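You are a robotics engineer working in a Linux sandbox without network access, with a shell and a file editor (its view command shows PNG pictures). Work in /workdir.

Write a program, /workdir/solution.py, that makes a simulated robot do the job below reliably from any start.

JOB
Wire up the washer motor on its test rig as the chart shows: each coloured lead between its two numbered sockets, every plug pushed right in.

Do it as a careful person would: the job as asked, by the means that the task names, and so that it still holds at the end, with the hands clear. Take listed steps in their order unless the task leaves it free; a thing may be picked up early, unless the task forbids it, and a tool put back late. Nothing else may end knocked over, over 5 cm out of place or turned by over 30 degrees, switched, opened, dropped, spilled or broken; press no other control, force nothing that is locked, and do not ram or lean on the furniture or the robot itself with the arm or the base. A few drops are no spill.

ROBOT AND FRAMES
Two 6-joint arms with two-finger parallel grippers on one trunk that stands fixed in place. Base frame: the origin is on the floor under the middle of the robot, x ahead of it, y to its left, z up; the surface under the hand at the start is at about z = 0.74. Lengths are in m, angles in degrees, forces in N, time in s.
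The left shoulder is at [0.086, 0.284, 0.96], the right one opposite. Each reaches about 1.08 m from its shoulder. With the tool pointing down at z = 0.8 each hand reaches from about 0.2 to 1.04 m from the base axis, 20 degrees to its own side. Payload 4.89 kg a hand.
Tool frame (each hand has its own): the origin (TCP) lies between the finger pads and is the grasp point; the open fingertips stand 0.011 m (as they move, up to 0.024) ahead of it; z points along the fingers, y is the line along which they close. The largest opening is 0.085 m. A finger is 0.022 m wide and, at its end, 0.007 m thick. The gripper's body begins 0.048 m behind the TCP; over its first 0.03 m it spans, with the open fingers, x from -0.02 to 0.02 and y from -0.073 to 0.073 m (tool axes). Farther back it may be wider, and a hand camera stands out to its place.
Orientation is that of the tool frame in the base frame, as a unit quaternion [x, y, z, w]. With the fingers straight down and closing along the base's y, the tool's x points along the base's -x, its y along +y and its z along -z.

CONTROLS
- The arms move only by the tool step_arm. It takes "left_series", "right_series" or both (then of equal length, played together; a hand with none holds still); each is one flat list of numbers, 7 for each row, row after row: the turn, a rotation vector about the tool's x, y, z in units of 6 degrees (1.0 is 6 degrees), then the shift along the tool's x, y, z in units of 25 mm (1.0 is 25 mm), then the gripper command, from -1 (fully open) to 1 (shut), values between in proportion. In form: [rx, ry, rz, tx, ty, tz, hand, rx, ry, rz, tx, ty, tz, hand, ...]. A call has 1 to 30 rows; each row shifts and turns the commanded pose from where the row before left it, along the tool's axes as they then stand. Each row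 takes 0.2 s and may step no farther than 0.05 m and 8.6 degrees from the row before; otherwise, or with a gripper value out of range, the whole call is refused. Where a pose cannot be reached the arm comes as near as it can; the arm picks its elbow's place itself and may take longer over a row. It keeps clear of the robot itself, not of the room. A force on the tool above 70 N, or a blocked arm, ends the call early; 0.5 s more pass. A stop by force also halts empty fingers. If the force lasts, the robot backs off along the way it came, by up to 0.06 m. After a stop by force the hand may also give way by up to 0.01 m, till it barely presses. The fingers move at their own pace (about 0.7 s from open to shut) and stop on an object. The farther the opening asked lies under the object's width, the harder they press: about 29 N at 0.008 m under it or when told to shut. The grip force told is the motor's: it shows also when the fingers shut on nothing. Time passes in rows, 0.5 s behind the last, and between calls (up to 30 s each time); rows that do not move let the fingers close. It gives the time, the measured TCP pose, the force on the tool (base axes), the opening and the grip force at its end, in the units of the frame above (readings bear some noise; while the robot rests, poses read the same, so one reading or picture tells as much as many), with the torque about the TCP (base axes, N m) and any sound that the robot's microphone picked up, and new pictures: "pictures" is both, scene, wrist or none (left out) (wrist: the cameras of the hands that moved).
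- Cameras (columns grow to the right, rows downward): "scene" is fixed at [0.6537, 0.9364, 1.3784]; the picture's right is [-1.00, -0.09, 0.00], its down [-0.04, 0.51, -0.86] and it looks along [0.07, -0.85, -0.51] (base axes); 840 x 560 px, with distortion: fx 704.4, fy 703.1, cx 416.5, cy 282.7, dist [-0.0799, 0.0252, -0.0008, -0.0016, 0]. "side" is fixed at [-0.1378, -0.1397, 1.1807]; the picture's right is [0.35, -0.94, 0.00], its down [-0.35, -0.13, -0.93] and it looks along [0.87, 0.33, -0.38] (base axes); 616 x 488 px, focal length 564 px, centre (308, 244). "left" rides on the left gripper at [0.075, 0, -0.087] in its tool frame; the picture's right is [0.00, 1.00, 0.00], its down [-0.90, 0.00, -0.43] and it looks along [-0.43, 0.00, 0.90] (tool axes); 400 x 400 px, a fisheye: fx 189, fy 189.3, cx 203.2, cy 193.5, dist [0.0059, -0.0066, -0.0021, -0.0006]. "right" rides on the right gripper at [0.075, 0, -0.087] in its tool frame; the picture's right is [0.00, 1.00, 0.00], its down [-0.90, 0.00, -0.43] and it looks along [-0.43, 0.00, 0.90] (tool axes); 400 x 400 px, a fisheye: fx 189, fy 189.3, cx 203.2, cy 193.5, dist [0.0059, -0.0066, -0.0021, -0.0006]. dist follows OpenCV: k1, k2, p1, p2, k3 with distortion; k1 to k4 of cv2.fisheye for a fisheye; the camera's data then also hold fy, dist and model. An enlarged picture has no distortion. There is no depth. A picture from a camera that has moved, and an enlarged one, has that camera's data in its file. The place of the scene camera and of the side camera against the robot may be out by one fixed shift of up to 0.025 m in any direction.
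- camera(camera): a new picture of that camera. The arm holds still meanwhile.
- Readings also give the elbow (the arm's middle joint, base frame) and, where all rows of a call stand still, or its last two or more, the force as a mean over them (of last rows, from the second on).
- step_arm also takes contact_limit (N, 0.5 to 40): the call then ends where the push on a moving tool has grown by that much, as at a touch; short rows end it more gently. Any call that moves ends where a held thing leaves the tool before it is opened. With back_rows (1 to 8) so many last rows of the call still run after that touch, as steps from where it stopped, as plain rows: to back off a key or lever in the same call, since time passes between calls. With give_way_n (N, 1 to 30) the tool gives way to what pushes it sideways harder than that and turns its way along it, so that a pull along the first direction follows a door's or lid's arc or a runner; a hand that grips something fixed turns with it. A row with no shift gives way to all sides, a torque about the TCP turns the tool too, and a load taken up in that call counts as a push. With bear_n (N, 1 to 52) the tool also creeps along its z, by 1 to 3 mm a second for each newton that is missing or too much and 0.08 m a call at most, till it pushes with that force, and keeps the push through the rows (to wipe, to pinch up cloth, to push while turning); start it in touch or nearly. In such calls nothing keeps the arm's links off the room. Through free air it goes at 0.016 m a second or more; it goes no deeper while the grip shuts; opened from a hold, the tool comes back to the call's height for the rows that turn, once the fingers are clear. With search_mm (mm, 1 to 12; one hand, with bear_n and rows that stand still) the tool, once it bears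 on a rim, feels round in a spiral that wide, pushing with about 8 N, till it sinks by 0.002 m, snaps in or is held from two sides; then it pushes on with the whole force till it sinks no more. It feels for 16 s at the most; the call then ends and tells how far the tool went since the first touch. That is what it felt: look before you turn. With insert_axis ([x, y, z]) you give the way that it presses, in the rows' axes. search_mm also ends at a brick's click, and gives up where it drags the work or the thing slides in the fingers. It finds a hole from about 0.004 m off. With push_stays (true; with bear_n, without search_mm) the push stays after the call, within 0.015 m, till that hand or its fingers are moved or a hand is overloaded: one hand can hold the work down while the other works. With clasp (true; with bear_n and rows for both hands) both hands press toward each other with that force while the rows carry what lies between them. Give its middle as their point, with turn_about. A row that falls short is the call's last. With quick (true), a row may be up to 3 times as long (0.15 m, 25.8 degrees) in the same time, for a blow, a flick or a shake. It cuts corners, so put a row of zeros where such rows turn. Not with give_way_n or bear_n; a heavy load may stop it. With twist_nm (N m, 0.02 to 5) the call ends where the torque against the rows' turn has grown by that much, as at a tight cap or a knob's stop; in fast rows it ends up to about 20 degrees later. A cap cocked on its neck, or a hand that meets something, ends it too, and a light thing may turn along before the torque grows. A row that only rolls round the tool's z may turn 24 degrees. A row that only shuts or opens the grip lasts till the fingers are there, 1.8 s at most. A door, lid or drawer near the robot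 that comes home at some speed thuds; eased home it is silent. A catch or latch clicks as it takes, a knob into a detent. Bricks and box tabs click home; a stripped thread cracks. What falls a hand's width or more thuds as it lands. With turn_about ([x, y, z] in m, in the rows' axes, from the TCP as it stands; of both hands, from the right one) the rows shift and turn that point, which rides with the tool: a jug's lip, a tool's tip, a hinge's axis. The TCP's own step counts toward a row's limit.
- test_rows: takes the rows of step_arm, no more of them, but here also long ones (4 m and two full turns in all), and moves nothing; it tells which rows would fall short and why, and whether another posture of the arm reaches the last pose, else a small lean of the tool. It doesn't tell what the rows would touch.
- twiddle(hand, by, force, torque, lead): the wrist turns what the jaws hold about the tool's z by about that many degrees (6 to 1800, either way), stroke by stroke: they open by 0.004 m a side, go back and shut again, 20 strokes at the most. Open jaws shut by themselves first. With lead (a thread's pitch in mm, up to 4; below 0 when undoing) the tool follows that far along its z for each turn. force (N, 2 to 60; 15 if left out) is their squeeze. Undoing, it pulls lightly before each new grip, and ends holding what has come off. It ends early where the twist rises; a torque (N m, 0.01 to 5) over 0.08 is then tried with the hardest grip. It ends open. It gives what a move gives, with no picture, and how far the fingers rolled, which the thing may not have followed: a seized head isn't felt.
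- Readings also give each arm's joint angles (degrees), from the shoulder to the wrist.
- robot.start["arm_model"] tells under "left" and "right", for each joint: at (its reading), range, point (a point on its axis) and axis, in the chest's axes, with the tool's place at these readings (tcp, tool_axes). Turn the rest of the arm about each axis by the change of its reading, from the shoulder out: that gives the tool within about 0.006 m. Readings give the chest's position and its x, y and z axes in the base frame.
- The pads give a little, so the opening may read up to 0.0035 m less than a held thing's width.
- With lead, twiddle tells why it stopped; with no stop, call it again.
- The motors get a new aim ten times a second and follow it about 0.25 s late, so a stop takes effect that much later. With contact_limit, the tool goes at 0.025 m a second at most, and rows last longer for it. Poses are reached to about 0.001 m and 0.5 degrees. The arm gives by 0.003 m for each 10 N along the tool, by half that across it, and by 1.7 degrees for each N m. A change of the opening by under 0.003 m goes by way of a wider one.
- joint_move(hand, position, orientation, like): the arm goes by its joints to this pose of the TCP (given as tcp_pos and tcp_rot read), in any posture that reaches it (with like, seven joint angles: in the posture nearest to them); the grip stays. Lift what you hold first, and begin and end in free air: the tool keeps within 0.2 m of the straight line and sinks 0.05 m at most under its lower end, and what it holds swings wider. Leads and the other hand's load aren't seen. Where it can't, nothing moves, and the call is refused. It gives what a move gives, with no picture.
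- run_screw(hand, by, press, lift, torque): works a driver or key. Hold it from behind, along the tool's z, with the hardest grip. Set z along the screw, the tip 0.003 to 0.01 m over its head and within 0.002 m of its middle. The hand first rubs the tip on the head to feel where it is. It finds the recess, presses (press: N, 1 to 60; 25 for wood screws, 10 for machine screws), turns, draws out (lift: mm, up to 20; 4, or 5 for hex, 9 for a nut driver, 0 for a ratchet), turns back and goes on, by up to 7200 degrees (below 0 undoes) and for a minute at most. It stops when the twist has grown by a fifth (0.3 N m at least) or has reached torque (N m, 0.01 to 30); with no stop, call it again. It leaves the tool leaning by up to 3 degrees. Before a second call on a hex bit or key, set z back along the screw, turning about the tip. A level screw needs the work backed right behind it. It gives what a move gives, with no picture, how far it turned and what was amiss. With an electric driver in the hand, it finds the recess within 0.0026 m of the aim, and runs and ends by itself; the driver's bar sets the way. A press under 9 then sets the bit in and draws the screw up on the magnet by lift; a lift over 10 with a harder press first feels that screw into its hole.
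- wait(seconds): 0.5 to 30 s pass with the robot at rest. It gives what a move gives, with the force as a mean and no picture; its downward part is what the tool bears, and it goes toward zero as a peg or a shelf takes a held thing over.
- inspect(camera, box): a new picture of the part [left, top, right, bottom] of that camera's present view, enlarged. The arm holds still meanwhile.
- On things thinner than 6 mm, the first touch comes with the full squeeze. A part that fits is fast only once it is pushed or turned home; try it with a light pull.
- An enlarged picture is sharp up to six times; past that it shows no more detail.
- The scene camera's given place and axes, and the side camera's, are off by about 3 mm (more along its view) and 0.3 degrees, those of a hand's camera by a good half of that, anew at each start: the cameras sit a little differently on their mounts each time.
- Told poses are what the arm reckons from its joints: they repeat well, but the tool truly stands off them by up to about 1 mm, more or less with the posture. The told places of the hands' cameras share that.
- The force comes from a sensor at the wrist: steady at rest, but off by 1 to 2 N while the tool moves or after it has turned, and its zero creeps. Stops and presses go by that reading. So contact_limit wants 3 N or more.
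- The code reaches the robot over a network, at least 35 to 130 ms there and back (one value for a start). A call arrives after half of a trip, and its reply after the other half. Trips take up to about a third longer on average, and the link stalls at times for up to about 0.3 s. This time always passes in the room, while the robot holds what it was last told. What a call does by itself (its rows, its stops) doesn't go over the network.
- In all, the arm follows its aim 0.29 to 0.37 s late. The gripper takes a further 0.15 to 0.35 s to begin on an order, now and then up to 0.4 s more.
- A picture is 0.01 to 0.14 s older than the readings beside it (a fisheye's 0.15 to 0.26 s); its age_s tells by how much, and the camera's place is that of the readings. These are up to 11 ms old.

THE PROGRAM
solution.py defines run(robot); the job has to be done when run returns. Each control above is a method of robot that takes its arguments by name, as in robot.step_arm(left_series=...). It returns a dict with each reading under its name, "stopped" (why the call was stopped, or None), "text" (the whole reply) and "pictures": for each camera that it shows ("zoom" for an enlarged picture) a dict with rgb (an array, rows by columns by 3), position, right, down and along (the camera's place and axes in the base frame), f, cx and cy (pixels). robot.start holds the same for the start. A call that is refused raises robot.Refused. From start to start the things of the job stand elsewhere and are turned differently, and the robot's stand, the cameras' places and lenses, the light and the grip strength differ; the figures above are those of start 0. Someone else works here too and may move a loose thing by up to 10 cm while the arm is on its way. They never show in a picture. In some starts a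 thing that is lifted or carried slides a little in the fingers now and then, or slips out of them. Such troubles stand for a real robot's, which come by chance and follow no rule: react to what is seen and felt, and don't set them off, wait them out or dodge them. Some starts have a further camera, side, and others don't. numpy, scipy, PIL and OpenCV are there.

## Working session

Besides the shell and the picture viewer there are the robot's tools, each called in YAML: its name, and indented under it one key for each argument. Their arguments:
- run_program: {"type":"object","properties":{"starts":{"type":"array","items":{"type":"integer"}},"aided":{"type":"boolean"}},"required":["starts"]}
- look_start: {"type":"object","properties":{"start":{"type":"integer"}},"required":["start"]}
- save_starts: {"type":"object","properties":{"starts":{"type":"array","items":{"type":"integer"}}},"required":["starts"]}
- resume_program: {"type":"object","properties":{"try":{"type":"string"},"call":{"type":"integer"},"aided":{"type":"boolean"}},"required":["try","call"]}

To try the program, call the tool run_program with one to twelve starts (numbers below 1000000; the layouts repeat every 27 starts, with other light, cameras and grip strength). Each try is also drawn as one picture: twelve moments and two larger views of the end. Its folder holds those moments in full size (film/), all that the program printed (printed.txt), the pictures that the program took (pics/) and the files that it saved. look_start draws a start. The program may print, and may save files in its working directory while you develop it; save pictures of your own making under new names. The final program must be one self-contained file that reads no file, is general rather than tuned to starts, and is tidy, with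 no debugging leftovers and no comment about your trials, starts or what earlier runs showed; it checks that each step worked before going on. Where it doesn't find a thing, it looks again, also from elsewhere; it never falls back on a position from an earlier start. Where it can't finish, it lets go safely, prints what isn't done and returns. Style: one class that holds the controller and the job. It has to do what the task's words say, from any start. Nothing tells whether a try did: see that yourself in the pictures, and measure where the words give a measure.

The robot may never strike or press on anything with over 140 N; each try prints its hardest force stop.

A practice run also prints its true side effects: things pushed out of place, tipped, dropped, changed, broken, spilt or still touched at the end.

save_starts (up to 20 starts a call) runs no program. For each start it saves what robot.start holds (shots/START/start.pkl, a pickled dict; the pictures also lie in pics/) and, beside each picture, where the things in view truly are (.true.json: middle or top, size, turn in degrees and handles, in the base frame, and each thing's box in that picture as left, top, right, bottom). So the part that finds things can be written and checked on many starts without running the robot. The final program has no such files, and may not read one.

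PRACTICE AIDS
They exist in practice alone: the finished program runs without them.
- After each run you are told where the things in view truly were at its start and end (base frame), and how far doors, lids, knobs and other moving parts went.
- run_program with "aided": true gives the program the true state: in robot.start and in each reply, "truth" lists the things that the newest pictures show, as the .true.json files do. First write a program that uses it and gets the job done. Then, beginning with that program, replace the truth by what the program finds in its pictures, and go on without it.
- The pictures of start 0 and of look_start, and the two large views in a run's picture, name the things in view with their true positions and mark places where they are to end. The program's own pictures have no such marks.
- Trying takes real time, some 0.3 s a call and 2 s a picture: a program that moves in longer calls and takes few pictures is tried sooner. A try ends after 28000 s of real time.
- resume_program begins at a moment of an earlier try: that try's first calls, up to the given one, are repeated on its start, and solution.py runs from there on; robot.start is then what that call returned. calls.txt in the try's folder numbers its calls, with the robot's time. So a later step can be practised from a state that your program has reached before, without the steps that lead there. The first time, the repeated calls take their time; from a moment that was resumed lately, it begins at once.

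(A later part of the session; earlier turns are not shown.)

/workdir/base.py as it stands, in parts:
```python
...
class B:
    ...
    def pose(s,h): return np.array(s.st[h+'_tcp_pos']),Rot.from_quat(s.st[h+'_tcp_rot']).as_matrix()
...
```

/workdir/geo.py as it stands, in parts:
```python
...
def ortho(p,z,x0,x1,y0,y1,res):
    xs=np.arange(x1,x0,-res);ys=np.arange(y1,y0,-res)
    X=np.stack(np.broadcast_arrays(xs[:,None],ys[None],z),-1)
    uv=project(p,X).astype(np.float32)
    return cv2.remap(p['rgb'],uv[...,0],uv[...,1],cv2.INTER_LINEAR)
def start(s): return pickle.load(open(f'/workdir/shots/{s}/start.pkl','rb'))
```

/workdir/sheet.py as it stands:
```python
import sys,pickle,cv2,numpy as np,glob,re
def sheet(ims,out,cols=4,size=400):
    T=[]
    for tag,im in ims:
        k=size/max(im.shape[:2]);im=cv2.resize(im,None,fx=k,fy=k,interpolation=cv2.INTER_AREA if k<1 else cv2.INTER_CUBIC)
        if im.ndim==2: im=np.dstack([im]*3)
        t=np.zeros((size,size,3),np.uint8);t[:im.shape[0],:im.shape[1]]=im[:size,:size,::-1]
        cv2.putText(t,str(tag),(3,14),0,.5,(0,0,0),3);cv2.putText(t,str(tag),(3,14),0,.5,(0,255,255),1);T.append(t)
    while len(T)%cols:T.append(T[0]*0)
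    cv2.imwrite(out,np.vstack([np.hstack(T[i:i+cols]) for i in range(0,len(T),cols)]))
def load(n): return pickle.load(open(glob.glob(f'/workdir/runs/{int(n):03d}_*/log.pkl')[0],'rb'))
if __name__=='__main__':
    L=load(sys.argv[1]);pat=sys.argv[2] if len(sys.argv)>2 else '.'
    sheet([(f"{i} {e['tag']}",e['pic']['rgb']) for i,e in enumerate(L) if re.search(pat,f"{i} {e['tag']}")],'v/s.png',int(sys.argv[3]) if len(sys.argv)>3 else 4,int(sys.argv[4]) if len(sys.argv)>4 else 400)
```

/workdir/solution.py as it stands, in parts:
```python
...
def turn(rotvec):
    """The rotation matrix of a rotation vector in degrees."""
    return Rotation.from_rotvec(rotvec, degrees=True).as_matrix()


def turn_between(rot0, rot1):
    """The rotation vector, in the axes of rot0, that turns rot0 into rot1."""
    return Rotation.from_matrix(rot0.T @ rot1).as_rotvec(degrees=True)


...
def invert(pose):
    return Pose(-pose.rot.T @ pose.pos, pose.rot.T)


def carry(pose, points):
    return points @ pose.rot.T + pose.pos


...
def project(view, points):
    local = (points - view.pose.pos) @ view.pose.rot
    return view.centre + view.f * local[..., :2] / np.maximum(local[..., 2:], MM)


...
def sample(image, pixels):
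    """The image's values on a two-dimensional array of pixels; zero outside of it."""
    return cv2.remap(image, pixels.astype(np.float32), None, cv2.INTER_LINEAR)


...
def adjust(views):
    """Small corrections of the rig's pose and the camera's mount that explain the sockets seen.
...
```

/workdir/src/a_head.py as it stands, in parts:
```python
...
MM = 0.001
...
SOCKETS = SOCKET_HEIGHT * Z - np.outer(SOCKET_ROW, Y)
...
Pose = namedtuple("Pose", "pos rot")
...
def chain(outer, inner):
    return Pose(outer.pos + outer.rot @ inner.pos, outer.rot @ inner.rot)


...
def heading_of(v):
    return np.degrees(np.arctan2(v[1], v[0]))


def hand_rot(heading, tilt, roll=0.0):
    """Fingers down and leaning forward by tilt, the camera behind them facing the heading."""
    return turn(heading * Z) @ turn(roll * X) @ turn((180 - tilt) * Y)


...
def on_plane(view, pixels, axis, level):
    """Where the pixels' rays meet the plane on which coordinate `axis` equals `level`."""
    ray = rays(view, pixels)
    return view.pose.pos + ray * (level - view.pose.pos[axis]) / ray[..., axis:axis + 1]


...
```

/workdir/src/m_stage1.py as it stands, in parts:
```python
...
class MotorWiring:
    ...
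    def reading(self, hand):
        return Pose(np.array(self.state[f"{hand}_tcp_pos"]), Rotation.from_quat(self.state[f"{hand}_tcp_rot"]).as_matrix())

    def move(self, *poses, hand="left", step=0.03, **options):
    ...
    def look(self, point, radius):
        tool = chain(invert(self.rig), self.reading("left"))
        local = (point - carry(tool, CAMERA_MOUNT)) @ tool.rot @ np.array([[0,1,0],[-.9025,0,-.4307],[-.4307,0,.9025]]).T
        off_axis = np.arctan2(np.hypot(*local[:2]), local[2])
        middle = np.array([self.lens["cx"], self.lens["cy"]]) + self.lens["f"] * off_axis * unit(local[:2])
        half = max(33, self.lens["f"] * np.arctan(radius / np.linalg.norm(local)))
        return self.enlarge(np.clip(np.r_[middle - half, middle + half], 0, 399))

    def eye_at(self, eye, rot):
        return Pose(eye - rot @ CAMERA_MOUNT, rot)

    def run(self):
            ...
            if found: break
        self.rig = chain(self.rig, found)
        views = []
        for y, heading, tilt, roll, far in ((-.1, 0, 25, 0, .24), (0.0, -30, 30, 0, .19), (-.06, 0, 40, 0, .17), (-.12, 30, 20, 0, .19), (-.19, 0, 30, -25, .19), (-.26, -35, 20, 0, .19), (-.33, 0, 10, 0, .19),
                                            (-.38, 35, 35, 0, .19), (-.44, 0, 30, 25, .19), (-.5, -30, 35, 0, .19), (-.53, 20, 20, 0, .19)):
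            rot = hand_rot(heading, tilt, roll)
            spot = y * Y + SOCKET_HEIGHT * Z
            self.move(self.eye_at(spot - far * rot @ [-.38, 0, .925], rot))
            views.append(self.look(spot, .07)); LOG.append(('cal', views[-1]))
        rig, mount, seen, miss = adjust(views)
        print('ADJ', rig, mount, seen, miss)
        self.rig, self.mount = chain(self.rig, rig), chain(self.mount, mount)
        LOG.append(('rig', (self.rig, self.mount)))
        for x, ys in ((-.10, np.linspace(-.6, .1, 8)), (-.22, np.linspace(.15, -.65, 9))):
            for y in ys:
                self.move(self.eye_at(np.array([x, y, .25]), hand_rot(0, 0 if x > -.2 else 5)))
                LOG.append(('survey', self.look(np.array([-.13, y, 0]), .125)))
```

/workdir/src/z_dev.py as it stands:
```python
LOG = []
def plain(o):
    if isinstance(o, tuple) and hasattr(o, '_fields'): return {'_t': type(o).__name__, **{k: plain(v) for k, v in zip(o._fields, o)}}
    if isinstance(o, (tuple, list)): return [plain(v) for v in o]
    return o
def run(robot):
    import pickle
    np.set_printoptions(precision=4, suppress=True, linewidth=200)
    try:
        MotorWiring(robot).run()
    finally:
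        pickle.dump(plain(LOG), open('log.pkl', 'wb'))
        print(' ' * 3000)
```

```bash
cd /workdir; cat > dev.py <<'E'
import sys,pickle,glob,json,re,time,importlib
sys.path.insert(0,'/workdir')
import numpy as np,cv2
import solution as S
from solution import *
from sheet import sheet
np.set_printoptions(precision=4,suppress=True,linewidth=200)
def rich(o):
    if isinstance(o,dict) and '_t' in o: return getattr(S,o['_t'])(**{k:rich(v) for k,v in o.items() if k!='_t'})
    if isinstance(o,list): return [rich(v) for v in o]
    return o
def load(n,s): return rich(pickle.load(open(f'/workdir/runs/{int(n):03d}_start{s}/log.pkl','rb')))
def truth(s,rig):
    T=[t for t in json.load(open(f'/workdir/shots/{s%27}/pics/000_scene.true.json'))['things'] if 'plug' in t['name']]
    out=[]
    for t in T:
        ax=turn((t['yaw']+90)*Z)[:,0];out.append((t['name'].split()[0],carry(invert(rig),np.array(t['centre'])+.0095*ax),rig.rot.T@ax))
    return out
E
python3 - <<'E'
from dev import *
M=[]
for s in (0,3,10,13,17,25):
    L=load(6,s);V=[v for t,v in L if t=='cal']
    t=time.time();rig,mount,seen,miss=adjust(V)
    print(s,rig.pos*1e3,mount.pos*1e3,turn_between(np.eye(3),mount.rot).round(2),len(seen),round(miss*1e3,3),round(time.time()-t,2))
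    for sub in (V[::2],V[1::2]):
        r,m,_,ms=adjust(sub);print('   ',r.pos*1e3,m.pos*1e3,turn_between(np.eye(3),m.rot).round(2),round(ms*1e3,3))
    print('    f',[round(adjust([v._replace(f=v.f*k) for v in V])[3]*1e3,3) for k in (.99,.995,1,1.005,1.01)])
    xs=np.arange(.02,-.26,-.001);ys=np.arange(.2,-.7,-.001)
    G=xs[:,None,None]*X+ys[None,:,None]*Y+.004*Z
    best=np.full(G.shape[:2],9.);im=np.zeros(G.shape,np.uint8)
    for t,v in L:
        if t=='survey':
            a=sample(v.rgb,project(v,G));dd=np.linalg.norm(G-v.pose.pos,axis=2)+9*(cv2.erode(a.max(2),np.ones((3,3)))==0)
            im[dd<best]=a[dd<best];best=np.minimum(best,dd)
    M.append(im)
cv2.imwrite('v/s.png',np.vstack([np.hstack(M[i:i+2]) for i in (0,2,4)])[:,:,::-1])
E
```

```text
0 [-0.2363 -0.3231 -3.5004] [ 0.1126 -0.9736  0.0565] [ 0.1  -0.23 -0.22] 16 0.189 0.62
    [-0.043  -0.6088 -3.3317] [ 0.3234 -0.1696  0.5446] [ 0.2  -0.44 -0.13] 0.142
    [-0.0139 -0.3019 -3.8654] [ 0.1796 -1.5408  0.0027] [ 0.07 -0.19 -0.2 ] 0.089
    f [np.float64(0.186), np.float64(0.194), np.float64(0.189), np.float64(0.194), np.float64(0.203)]
3 [ 2.2409 -0.1369 -0.3063] [ 0.9947  1.472  -1.4959] [ 0.13 -0.38 -0.05] 16 0.183 0.56
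    [ 0.051   0.6798 -1.0951] [ 3.1992  0.602  -2.2055] [ 0.4  -0.66 -0.13] 0.174
    [ 2.1575 -0.4443  1.1561] [-0.6537  2.1068 -2.295 ] [-0.08 -0.03  0.02] 0.137
    f [np.float64(0.182), np.float64(0.177), np.float64(0.183), np.float64(0.175), np.float64(0.177)]
10 [ 5.4502 -0.4798 -1.7778] [ 1.2718 -1.2175  2.9558] [-0.41 -0.4  -0.04] 16 0.122 0.53
    [ 4.5727 -0.5013 -1.5811] [ 2.1732 -1.1439  2.2688] [-0.33 -0.67  0.  ] 0.077
    [ 5.4137 -0.4787 -3.1713] [ 0.4461 -1.1216  3.6231] [-0.07 -0.15  0.02] 0.085
    f [np.float64(0.126), np.float64(0.126), np.float64(0.122), np.float64(0.122), np.float64(0.124)]
13 [-3.6615  0.2317 -0.2902] [ 2.0006 -0.8751 -2.551 ] [ 0.04 -0.34 -0.13] 16 0.143 0.55
    [-4.1473 -1.1397 -0.1717] [ 0.5928 -0.6615 -2.7145] [ 0.11 -0.32 -0.  ] 0.134
    [-3.2905  0.5007 -0.5183] [ 2.0718 -1.284  -2.2503] [-0.02 -0.31 -0.17] 0.106
    f [np.float64(0.151), np.float64(0.148), np.float64(0.143), np.float64(0.141), np.float64(0.132)]
17 [-3.1674  2.7804 -0.8879] [ 1.2296 -0.0416 -1.9525] [ 0.34  0.1  -0.09] 16 0.183 0.47
    [-1.647   2.2646 -0.7762] [ 0.9143  1.178  -0.6735] [0.45 0.01 0.04] 0.098
    [-3.3662  2.81   -2.091 ] [ 1.1049 -2.4916 -1.376 ] [-0.05  0.18 -0.1 ] 0.094
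    f [np.float64(0.181), np.float64(0.181), np.float64(0.183), np.float64(0.181), np.float64(0.169)]
25 [-2.3269  2.7877  0.0892] [ 1.4634  0.2927 -5.5825] [ 0.31 -0.08 -0.1 ] 16 0.235 0.57
    [-2.2216  2.4303 -0.4226] [ 1.7074  1.1254 -4.9412] [ 0.7  -0.32 -0.07] 0.181
    [-1.9841  2.6688  2.1318] [ 1.162   0.2514 -6.5259] [-0.2   0.   -0.16] 0.08
    f [np.float64(0.249), np.float64(0.243), np.float64(0.235), np.float64(0.254), np.float64(0.26)]
```

View /workdir/v/s.png

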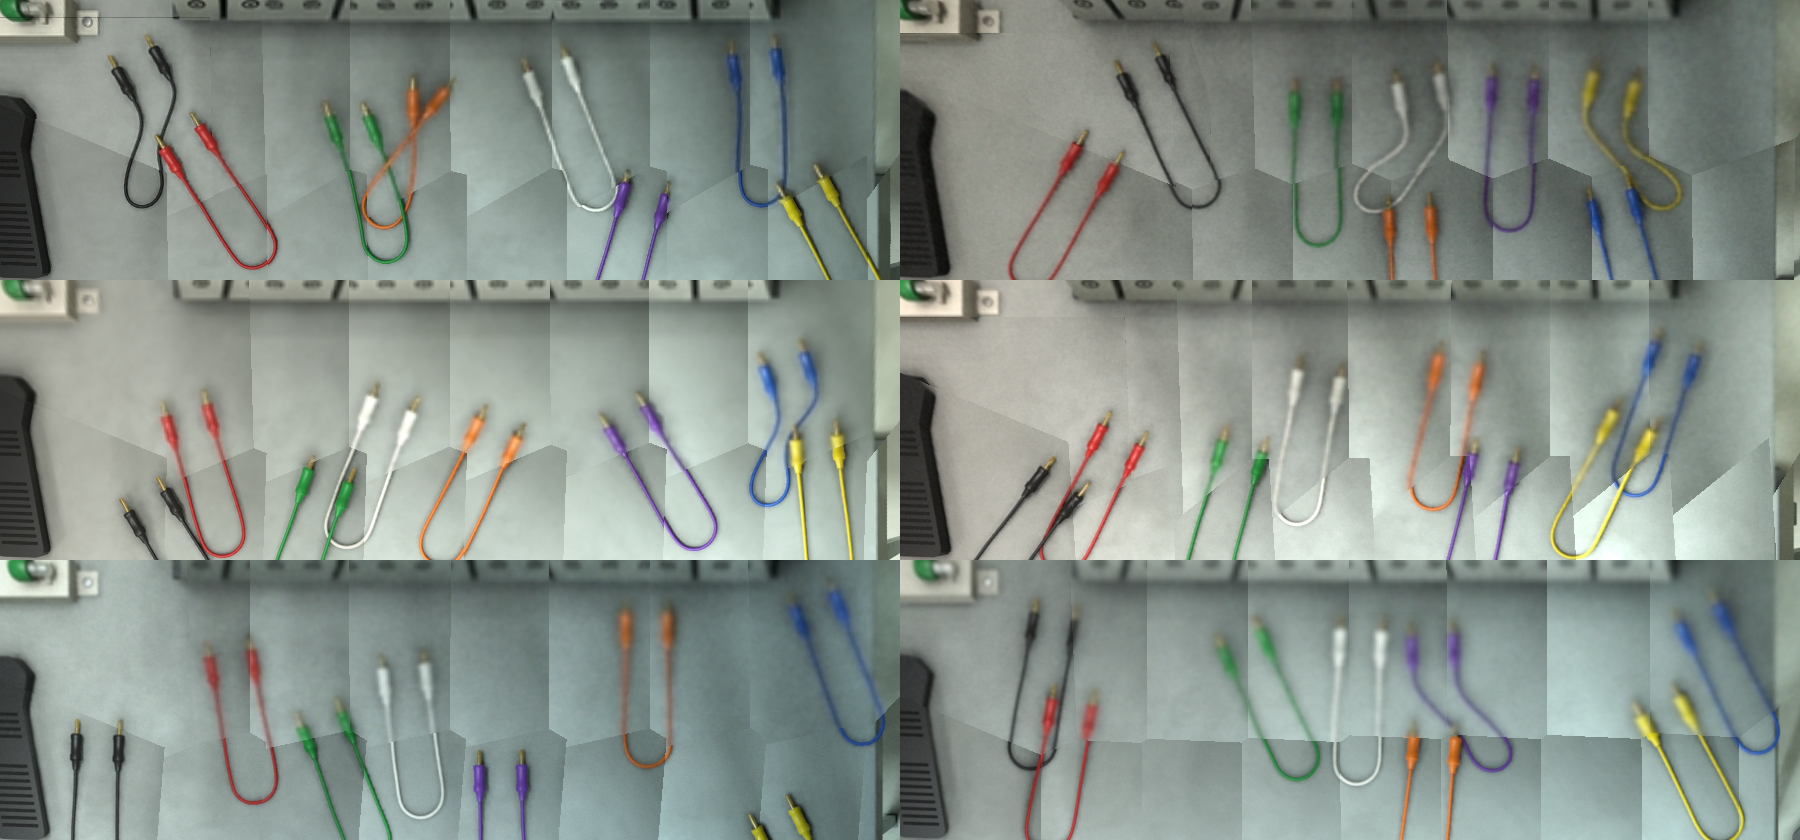

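```bash
cd /workdir; python3 - <<'E'
s=open('src/m_stage1.py').read()
s=s.replace("views.append(self.look(spot, .07)); LOG.append(('cal', views[-1]))","""LOG.append(('cal0', self.look(spot, .07)))
            self.state.update(self.robot.wait(seconds=.5)); LOG.append(('cal1', self.look(spot, .07)))
            self.state.update(self.robot.wait(seconds=1.5))
            views.append(self.look(spot, .07)); LOG.append(('cal', views[-1])); LOG.append(('tool',chain(invert(self.rig), self.reading("left"))))""")
s=s[:s.index("        for x, ys in")]+"""        for w in (.085,.05,.025):
            self.opening=w
            p=self.eye_at(np.array([-.3, -.3, .25]), hand_rot(0, 0))
            self.move(p,p,p,p,p,p,p)
            tool = chain(invert(self.rig), self.reading("left"))
            LOG.append(('fing',(self.look(carry(tool,np.array([0,0,.01])),w/2+.012),tool,self.state['left_width'])))
\n\n"""
open('src/m_stage1.py','w').write(s)
E
cat src/a_head.py src/b_rings.py src/m_stage1.py src/z_dev.py > solution.py
```

```text
(no output)
```

run_program:
  starts: [3,17,25]

```text
start 3: the program ran to its end; ended at 77 s after 76 calls; force stops 0; side effects: none; picture: runs/007_start3/film.png
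truly, at the start (base frame, m): green lead middle [0.746, 0.165, 0.743]; green plug middle [0.823, 0.118, 0.746], turned -135.0 degrees; green plug middle [0.793, 0.089, 0.746], turned -135.0 degrees; black lead middle [0.866, 0.235, 0.743]; black plug middle [0.956, 0.225, 0.746], turned -110.0 degrees; black plug middle [0.941, 0.185, 0.746], turned -110.0 degrees; white lead middle [0.704, 0.089, 0.743]; white plug middle [0.755, 0.038, 0.746], turned -123.0 degrees; white plug middle [0.732, 0.003, 0.746], turned -123.0 degrees; red lead middle [0.901, 0.389, 0.743]; red plug middle [0.943, 0.31, 0.746], turned -165.0 degrees; red plug middle [0.903, 0.299, 0.746], turned -165.0 degrees; blue lead middle [0.45, 0.01, 0.743]; blue plug middle [0.537, -0.015, 0.746], turned -120.0 degrees; blue plug middle [0.516, -0.051, 0.746], turned -119.0 degrees; orange lead middle [0.595, 0.178, 0.743]
truly, at the end (base frame, m): green lead middle [0.746, 0.165, 0.743]; green plug middle [0.823, 0.118, 0.746], turned -135.0 degrees; green plug middle [0.793, 0.089, 0.746], turned -135.0 degrees; black lead middle [0.866, 0.235, 0.743]; black plug middle [0.956, 0.225, 0.746], turned -110.0 degrees; black plug middle [0.941, 0.185, 0.746], turned -110.0 degrees; white lead middle [0.704, 0.089, 0.743]; white plug middle [0.755, 0.038, 0.746], turned -123.0 degrees; white plug middle [0.732, 0.003, 0.746], turned -123.0 degrees; red lead middle [0.901, 0.389, 0.743]; red plug middle [0.943, 0.31, 0.746], turned -165.0 degrees; red plug middle [0.903, 0.299, 0.746], turned -165.0 degrees; blue lead middle [0.45, 0.01, 0.743]; blue plug middle [0.537, -0.015, 0.746], turned -120.0 degrees; blue plug middle [0.516, -0.051, 0.746], turned -119.0 degrees; orange lead middle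 [0.595, 0.178, 0.743]

start 17: the program ran to its end; ended at 76 s after 76 calls; force stops 0; side effects: none; picture: runs/007_start17/film.png
truly, at the start (base frame, m): green lead middle [0.677, 0.25, 0.743]; green plug middle [0.766, 0.233, 0.746], turned -114.0 degrees; green plug middle [0.748, 0.195, 0.746], turned -114.0 degrees; black lead middle [0.845, 0.449, 0.743]; black plug middle [0.92, 0.4, 0.746], turned -137.0 degrees; black plug middle [0.89, 0.371, 0.746], turned -137.0 degrees; white lead middle [0.668, 0.174, 0.743]; white plug middle [0.749, 0.136, 0.746], turned -128.0 degrees; white plug middle [0.723, 0.103, 0.746], turned -128.0 degrees; red lead middle [0.797, 0.283, 0.743]; red plug middle [0.881, 0.251, 0.746], turned -125.0 degrees; red plug middle [0.857, 0.216, 0.746], turned -125.0 degrees; blue lead middle [0.412, -0.183, 0.743]; blue plug middle [0.501, -0.199, 0.746], turned -114.0 degrees; blue plug middle [0.484, -0.238, 0.746], turned -114.0 degrees; orange lead middle [0.54, -0.026, 0.743]
truly, at the end (base frame, m): green lead middle [0.677, 0.25, 0.743]; green plug middle [0.766, 0.233, 0.746], turned -114.0 degrees; green plug middle [0.748, 0.195, 0.746], turned -114.0 degrees; black lead middle [0.845, 0.449, 0.743]; black plug middle [0.92, 0.4, 0.746], turned -137.0 degrees; black plug middle [0.89, 0.371, 0.746], turned -137.0 degrees; white lead middle [0.668, 0.174, 0.743]; white plug middle [0.749, 0.136, 0.746], turned -128.0 degrees; white plug middle [0.723, 0.103, 0.746], turned -128.0 degrees; red lead middle [0.797, 0.283, 0.743]; red plug middle [0.881, 0.251, 0.746], turned -125.0 degrees; red plug middle [0.857, 0.216, 0.746], turned -125.0 degrees; blue lead middle [0.412, -0.183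, 0.743]; blue plug middle [0.501, -0.199, 0.746], turned -114.0 degrees; blue plug middle [0.484, -0.238, 0.746], turned -114.0 degrees; orange lead middle [0.54, -0.026, 0.743]

start 25: the program ran to its end; ended at 75 s after 76 calls; force stops 0; side effects: none; picture: runs/007_start25/film.png
truly, at the start (base frame, m): green lead middle [0.716, 0.315, 0.743]; green plug middle [0.806, 0.304, 0.746], turned -111.0 degrees; green plug middle [0.791, 0.264, 0.746], turned -111.0 degrees; black lead middle [0.899, 0.477, 0.743]; black plug middle [0.966, 0.417, 0.746], turned -145.0 degrees; black plug middle [0.932, 0.393, 0.746], turned -145.0 degrees; white lead middle [0.661, 0.263, 0.743]; white plug middle [0.736, 0.212, 0.746], turned -138.0 degrees; white plug middle [0.705, 0.184, 0.746], turned -138.0 degrees; red lead middle [0.827, 0.524, 0.743]; red plug middle [0.894, 0.464, 0.746], turned -145.0 degrees; red plug middle [0.859, 0.439, 0.746], turned -146.0 degrees; blue lead middle [0.41, -0.029, 0.743]; blue plug middle [0.5, -0.036, 0.746], turned -108.0 degrees; blue plug middle [0.487, -0.076, 0.746], turned -108.0 degrees; orange lead middle [0.541, 0.29, 0.743]
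truly, at the end (base frame, m): green lead middle [0.716, 0.315, 0.743]; green plug middle [0.806, 0.304, 0.746], turned -111.0 degrees; green plug middle [0.791, 0.264, 0.746], turned -111.0 degrees; black lead middle [0.899, 0.477, 0.743]; black plug middle [0.966, 0.417, 0.746], turned -145.0 degrees; black plug middle [0.932, 0.393, 0.746], turned -145.0 degrees; white lead middle [0.661, 0.263, 0.743]; white plug middle [0.736, 0.212, 0.746], turned -138.0 degrees; white plug middle [0.705, 0.184, 0.746], turned -138.0 degrees; red lead middle [0.827, 0.524, 0.743]; red plug middle [0.894, 0.464, 0.746], turned -145.0 degrees; red plug middle [0.859, 0.439, 0.746], turned -146.0 degrees; blue lead middle [0.41, -0.029, 0.743]; blue plug middle [0.5, -0.036, 0.746], turned -108.0 degrees; blue plug middle [0.487, -0.076, 0.746], turned -108.0 degrees; orange lead middle [0.541, 0.29, 0.743]
```

```bash
cd /workdir; python3 - <<'E'
from dev import *
ims=[]
for s in (3,17,25):
    L=load(7,s)
    for tag in ('cal0','cal1','cal'):
        V=[v for t,v in L if t==tag]
        for sub in (V,V[::2],V[1::2]) if tag=='cal' else (V,):
            r,m,_,ms=adjust(sub);print(s,tag,len(sub),(r.pos*1e3).round(2),(m.pos*1e3).round(2),turn_between(np.eye(3),m.rot).round(2),round(ms*1e3,3))
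    rig,mount=dict(L)['rig'];print('rig',rig.pos,heading_of(rig.rot[:,0]))
    T=[v for t,v in L if t=='tool'];print('mount in tool',np.mean([chain(invert(t),chain(v.pose,mount)).pos for t,v in zip(T,V)],0))
    for t,e in L:
        if t=='fing':
            v,tool,w=e;im=v.rgb.copy()
            for sy in(-1,1):
                for z in np.arange(-.03,.0301,.005):
                    for x in (-.011,.011):
                        cv2.circle(im,tuple((project(v,carry(tool,np.array([x,sy*w/2,z])))*16).astype(int)),16,(255,0,0) if abs(z-.02)>1e-4 else (0,255,0),-1,cv2.LINE_AA,4)
            ims.append((f'{s} {w}',im))
sheet(ims,'v/s.png',3,400)
E
```

```text
3 cal0 11 [ 2.28 -0.68 -1.08] [ 0.1   0.22 -0.95] [-0.07 -0.25 -0.13] 0.213
3 cal1 11 [ 2.05  0.29 -1.29] [ 0.96 -0.48 -1.12] [-0.21 -0.31 -0.17] 0.085
3 cal 11 [ 1.97  0.3  -1.26] [ 0.99 -0.41 -1.12] [-0.19 -0.31 -0.16] 0.076
3 cal 6 [ 1.87  0.25 -1.26] [ 1.02 -0.5  -1.12] [-0.2  -0.31 -0.13] 0.05
3 cal 5 [ 1.96  0.44 -1.42] [ 0.6  -0.12 -1.12] [-0.06 -0.2  -0.15] 0.061
rig [1.0195 0.1977 0.7399] -45.0233044023268
mount in tool [ 0.0754  0.0015 -0.0878]
17 cal0 11 [-3.97  3.68  0.04] [ 2.46 -0.76 -2.95] [ 0.16 -0.19  0.01] 0.272
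17 cal1 11 [-3.84  3.93  0.19] [ 1.4  -1.48 -2.56] [-0.11  0.09 -0.07] 0.065
17 cal 11 [-3.86  3.99  0.23] [ 1.45 -1.56 -2.58] [-0.14  0.09 -0.08] 0.07
17 cal 6 [-4.18  3.76  0.24] [ 1.33 -1.78 -2.83] [-0.15  0.07 -0.04] 0.06
17 cal 5 [-3.87  4.1  -0.12] [ 1.49 -1.37 -2.34] [-0.02  0.11 -0.06] 0.065
rig [0.9484 0.1968 0.7397] -44.971130033010326
mount in tool [ 0.0765  0.0011 -0.0881]
25 cal0 11 [-3.13  1.76  1.39] [ 0.85  0.18 -6.32] [ 0.06 -0.06 -0.11] 0.282
25 cal1 11 [-3.26  2.51  0.35] [ 0.36 -0.55 -4.65] [ 0.01  0.18 -0.18] 0.067
25 cal 11 [-3.25  2.56  0.32] [ 0.4  -0.63 -4.63] [-0.    0.19 -0.17] 0.059
25 cal 6 [-2.82  2.36  0.21] [ 0.3  -0.6  -4.25] [-0.03  0.16 -0.15] 0.073
25 cal 5 [-3.21  2.63  0.98] [ 0.46 -0.14 -4.96] [-0.    0.19 -0.15] 0.035
rig [0.9474 0.34   0.7396] -45.018460177615296
mount in tool [ 0.0785  0.0013 -0.0913]
```

View /workdir/v/s.png

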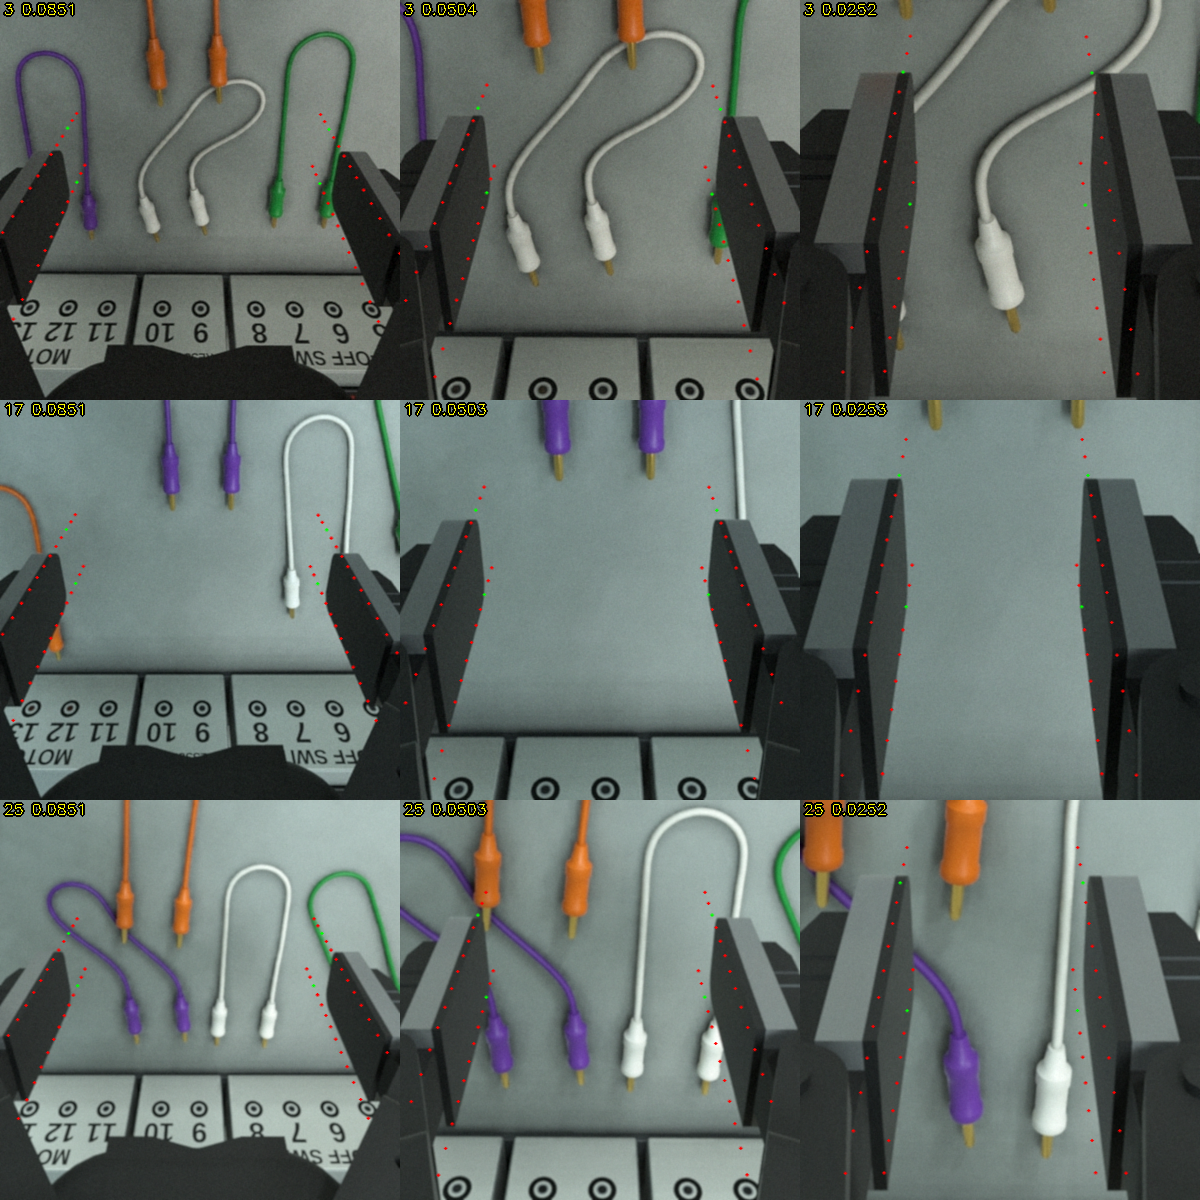

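```bash
cd /workdir
python3 - <<'E'
from dev import *
ims=[]
for s in (0,3,10,13,17,25):
    L=load(6,s);H=np.zeros((200,360))
    for t,v in L[-9:]:
        rgb=cv2.GaussianBlur(v.rgb.astype(np.float32),(0,0),.8)
        P=on_plane(v,np.dstack(np.meshgrid(np.arange(400),np.arange(400))),2,0.)
        ok=(P[...,0]<-.01)&(P[...,0]>-.27)&(P[...,1]<.13)&(P[...,1]>-.66)
        med=np.median(rgb[ok],axis=0)
        hsv=cv2.cvtColor((rgb/med).astype(np.float32),cv2.COLOR_RGB2HSV)[ok]
        H+=np.histogram2d(hsv[:,1],(hsv[:,0]+30)%360,bins=(200,360),range=((0,1),(0,360)))[0]
    print(s,med,v.f)
    im=np.dstack([np.clip(np.log1p(H)*50,0,255).astype(np.uint8)]*3)
    im[::20,:,0]=90;im[:,::30,0]=90
    ims.append(cv2.resize(im,None,fx=1.6,fy=1.6,interpolation=cv2.INTER_NEAREST))
cv2.imwrite('v/s.png',np.vstack([np.hstack(ims[:3]),np.hstack(ims[3:])]))
E
```

```text
0 [141.3646 158.654  152.5866] 301.1
3 [146.2314 157.2526 151.7734] 159.1
10 [186.8744 201.5398 190.6346] 312.2
13 [190.1872 204.3935 193.9253] 278.9
17 [136.0027 159.284  158.5248] 336.4
25 [158.9897 180.7211 175.5323] 348.4
```

View /workdir/v/s.png

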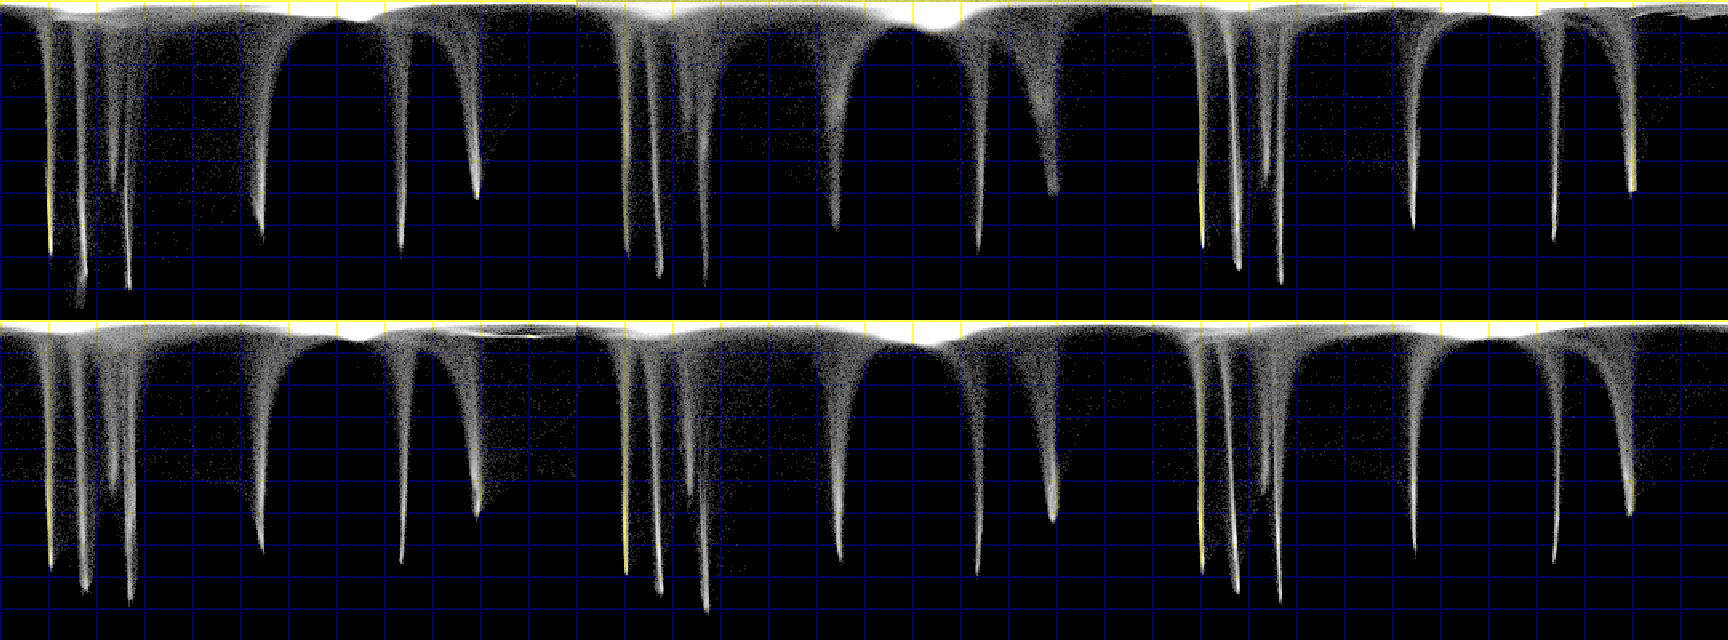

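```bash
cd /workdir; tail -11 runs/006_start3/printed.txt | cut -c1-260; python3 - <<'E'
from dev import *
for s in (0,3,25):
    L=load(6,s);print([(round(v.f),v.centre.round().tolist()) for t,v in L if t=='survey'][5::2])
L=load(6,3)
sheet([(t,v.rgb) for t,v in L if t in('find',)]+[(t,v.rgb) for t,v in L[-12:][::3]],'v/s.png',3,400)
E
```

```text
move left [-0.025  0.1    0.163] [-141.5 -133.7   -1.1] [-0.5 -1.2 -0.2] None [8.6, 75.6, 0.0, 3.1, 79.9, 89.7, -36.2]
move left [-0.138  0.15   0.17 ] [-142.1 -133.6   -2.6] [-0.5 -0.9 -0.2] None [0.2, 50.3, 0.0, 53.1, 107.9, 86.1, -44.5]
move left [-0.138  0.05   0.17 ] [-142.1 -133.2   -3.5] [-0.6 -0.8 -0.2] None [5.7, 42.2, 0.0, 67.9, 115.0, 86.7, -39.0]
move left [-0.138 -0.05   0.17 ] [-141.  -133.6   -4.4] [-0.6 -0.8 -0.2] None [12.0, 36.7, 0.0, 77.9, 119.7, 87.3, -32.8]
move left [-0.138 -0.15   0.17 ] [-141.9 -134.    -5.8] [-0.6 -0.8 -0.2] None [19.2, 32.8, 0.0, 84.8, 123.0, 87.9, -25.5]
move left [-0.138 -0.25   0.17 ] [-141.1 -134.    -6.6] [-0.6 -0.8 -0.2] None [27.2, 30.7, 0.0, 88.4, 124.8, 88.7, -17.6]
move left [-0.138 -0.35   0.17 ] [-140.9 -134.1   -7.7] [-0.6 -0.8 -0.2] None [35.6, 30.4, 0.0, 89.1, 125.3, 89.6, -9.2]
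move left [-0.138 -0.45   0.17 ] [-141.  -134.3   -8.4] [-0.6 -0.8 -0.2] None [44.3, 31.8, 0.0, 86.9, 124.5, 90.4, -0.6]
move left [-0.138 -0.55   0.17 ] [-141.4 -134.3   -9.1] [-0.6 -0.8 -0.2] None [52.7, 34.9, 0.0, 81.8, 122.4, 91.3, 7.8]
move left [-0.138 -0.65   0.17 ] [-141.  -134.7  -10.4] [-0.6 -0.8 -0.2] None [60.6, 39.8, 0.0, 73.4, 118.6, 92.0, 15.7]
                                                                                                                                                                                                                                                                    
[(93, [200.0, 200.0]), (190, [-7.0, 407.0]), (310, [-5.0, 294.0]), (309, [-5.0, 295.0]), (305, [-5.0, 294.0]), (301, [-5.0, 293.0])]
[(137, [107.0, 293.0]), (195, [-19.0, 418.0]), (161, [55.0, 345.0]), (161, [55.0, 344.0]), (160, [57.0, 343.0]), (159, [59.0, 341.0])]
[(93, [200.0, 200.0]), (153, [72.0, 327.0]), (354, [115.0, 294.0]), (352, [118.0, 295.0]), (350, [117.0, 295.0]), (349, [117.0, 293.0])]
```

View /workdir/v/s.png

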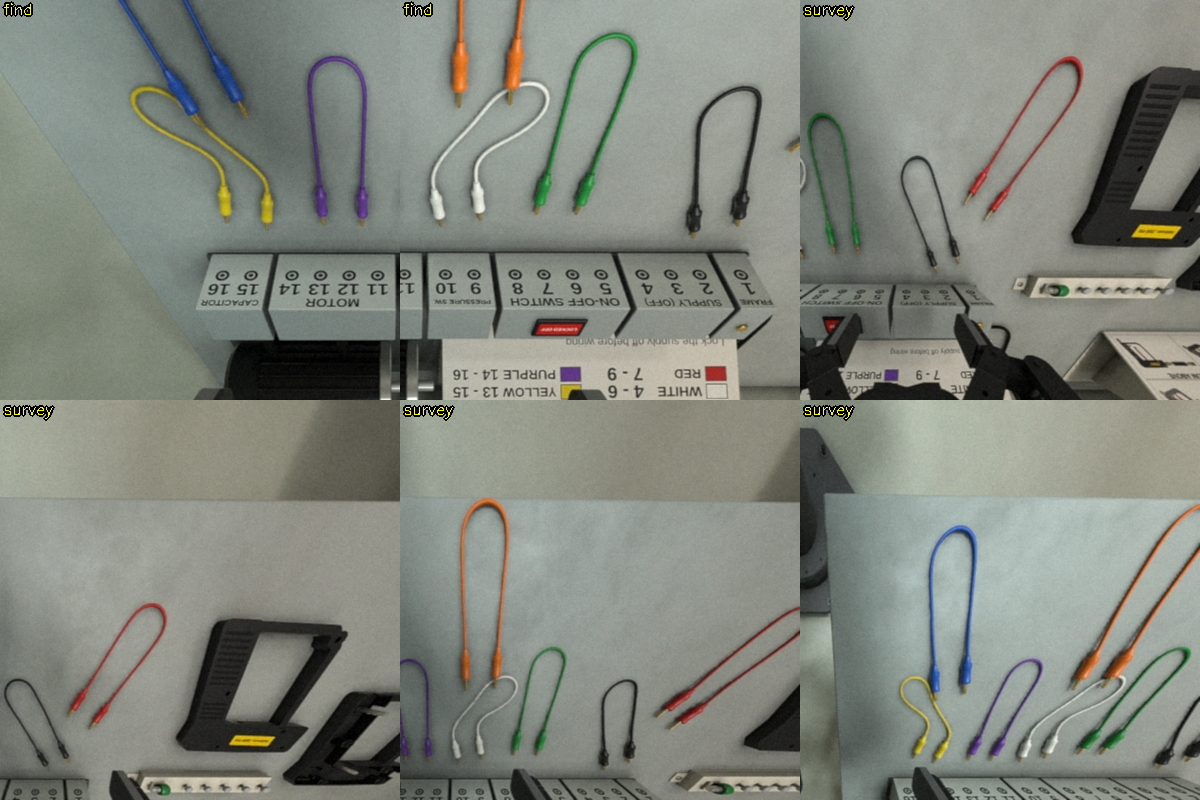

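```bash
cd /workdir; cat > src/c_arm.py <<'E'
# ---------------------------------------------------------------- the arm's reach

def arm_chain(model, angles):
    """The tool's pose in the chest's frame at these joint angles, and its Jacobian."""
    moved, lines = Pose(np.zeros(3), np.eye(3)), []
    for point, axis, angle in zip(np.array(model["point"]), np.array(model["axis"]),
                                  angles - model["at"]):
        lines.append((carry(moved, point), moved.rot @ axis))
        rot = turn(angle * axis)
        moved = chain(moved, Pose(point - rot @ point, rot))
    tool = chain(moved, Pose(np.array(model["tcp"]), np.transpose(model["tool_axes"])))
    return tool, np.transpose([[*np.cross(axis, tool.pos - point), *axis] for point, axis in lines])


def solve_arm(model, goal):
    """Joint angles for a pose in the chest's frame, clear of the joints' ends, or None."""
    low, high = np.transpose(model["range"])
    margin = np.minimum(6, high - low)
    angles = np.array(model["at"])
    for _ in range(25):
        tool, jacobian = arm_chain(model, angles)
        miss = np.r_[goal.pos - tool.pos, tool.rot @ np.radians(turn_between(tool.rot, goal.rot))]
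        if np.linalg.norm(miss) < MM:
            return angles
        step = np.degrees(np.linalg.lstsq(jacobian, miss, rcond=1e-4)[0])
        angles = np.clip(angles + step * min(1, 25 / abs(step).max()), low + margin, high - margin)
    return None


E
cat src/a_head.py src/b_rings.py src/c_arm.py src/m_stage1.py src/z_dev.py > solution.py
python3 - <<'E'
from dev import *
import geo
sw={}
for s in range(27):
    d=geo.start(s);o=[]
    for c in('scene','side'):
        im=geo.ortho(d['pictures'][c],.83,.6,1.15,-.2,.45,.001).astype(int)
        m=((im[...,0]>2.2*im[...,1])&(im[...,0]>2.2*im[...,2])&(im[...,0]>60)&(im[...,1]<1.4*im[...,2]+5)).astype(np.uint8)
        m=cv2.morphologyEx(m,cv2.MORPH_CLOSE,np.ones((7,7)))
        dt=cv2.GaussianBlur(m.astype(np.float32),(0,0),9);y,x=np.unravel_index(dt.argmax(),dt.shape);o.append([1.15-y*.001,.45-x*.001])
    sw[s]=np.array(o)
off=np.array([1.0195,.1977])-sw[3].mean(0)
for s in range(27):
    d=geo.start(s);s1=sw[s].mean(0)+off
    rig=Pose(np.r_[s1,.74],turn(-45*Z));res=[]
    for tilt in (10,15,20,25,30):
        rot=hand_rot(0,tilt);p=chain(rig,Pose(SOCKETS[0]-.010*X-rot@[0,0,.0215],rot))
        t=time.time();a=solve_arm(d['arm_model']['left'],Pose(p.pos-d['chest position'],p.rot))
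        res.append(None if a is None else round(a[3]))
    print(s,s1.round(3),(sw[s][0]-sw[s][1]).round(3),res,round(time.time()-t,3))
E
```

```text
0 [1.02  0.247] [-0.032 -0.035] [None, 19, 30, 38, 43] 0.007
1 [1.148 0.242] [-0.259 -0.102] [None, None, None, None, None] 0.02
2 [0.939 0.305] [-0.019 -0.015] [52, 57, 62, 66, 69] 0.004
3 [1.02  0.198] [0.013 0.021] [None, 12, 26, 35, 41] 0.005
4 [1.001 0.323] [0.012 0.023] [26, 35, 42, 47, 52] 0.004
5 [0.937 0.204] [0.002 0.024] [47, 53, 59, 63, 67] 0.005
6 [0.972 0.197] [-0.021 -0.016] [33, 41, 47, 53, 57] 0.003
7 [0.967 0.269] [-0.006 -0.013] [40, 47, 52, 57, 61] 0.005
8 [1.005 0.152] [-0.001 -0.009] [None, 17, 29, 38, 44] 0.004
9 [0.975 0.213] [-0.01  -0.005] [32, 41, 47, 53, 57] 0.004
10 [1.009 0.324] [0.027 0.022] [21, 31, 38, 45, 49] 0.004
11 [0.982 0.292] [-0.008 -0.004] [35, 42, 48, 53, 57] 0.004
12 [0.97 0.22] [-0.01  -0.006] [36, 43, 49, 55, 59] 0.004
13 [0.999 0.179] [0.014 0.016] [None, 26, 35, 42, 48] 0.003
14 [0.966 0.277] [0.009 0.012] [41, 48, 53, 58, 62] 0.005
15 [1.156 0.341] [0.242 0.156] [None, None, None, None, None] 0.018
16 [0.97  0.286] [0.017 0.027] [40, 46, 52, 57, 61] 0.004
17 [0.95 0.21] [0.034 0.023] [43, 50, 55, 60, 64] 0.003
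18 [0.983 0.296] [0.016 0.013] [34, 42, 48, 53, 57] 0.003
19 [0.995 0.231] [0.042 0.027] [22, 33, 41, 47, 52] 0.004
20 [0.944 0.209] [-0.003  0.021] [45, 52, 57, 62, 66] 0.004
21 [0.945 0.266] [0.008 0.02 ] [48, 54, 59, 63, 67] 0.004
22 [0.911 0.234] [0.022 0.009] [57, 62, 67, 71, 75] 0.004
23 [1.049 0.199] [0.033 0.024] [None, None, None, 18, 28] 0.004
24 [0.948 0.263] [-0.046 -0.02 ] [47, 53, 58, 63, 66] 0.004
25 [0.964 0.337] [0.009 0.011] [44, 50, 55, 59, 63] 0.003
26 [0.932 0.227] [0.029 0.017] [51, 56, 61, 66, 69] 0.004
```

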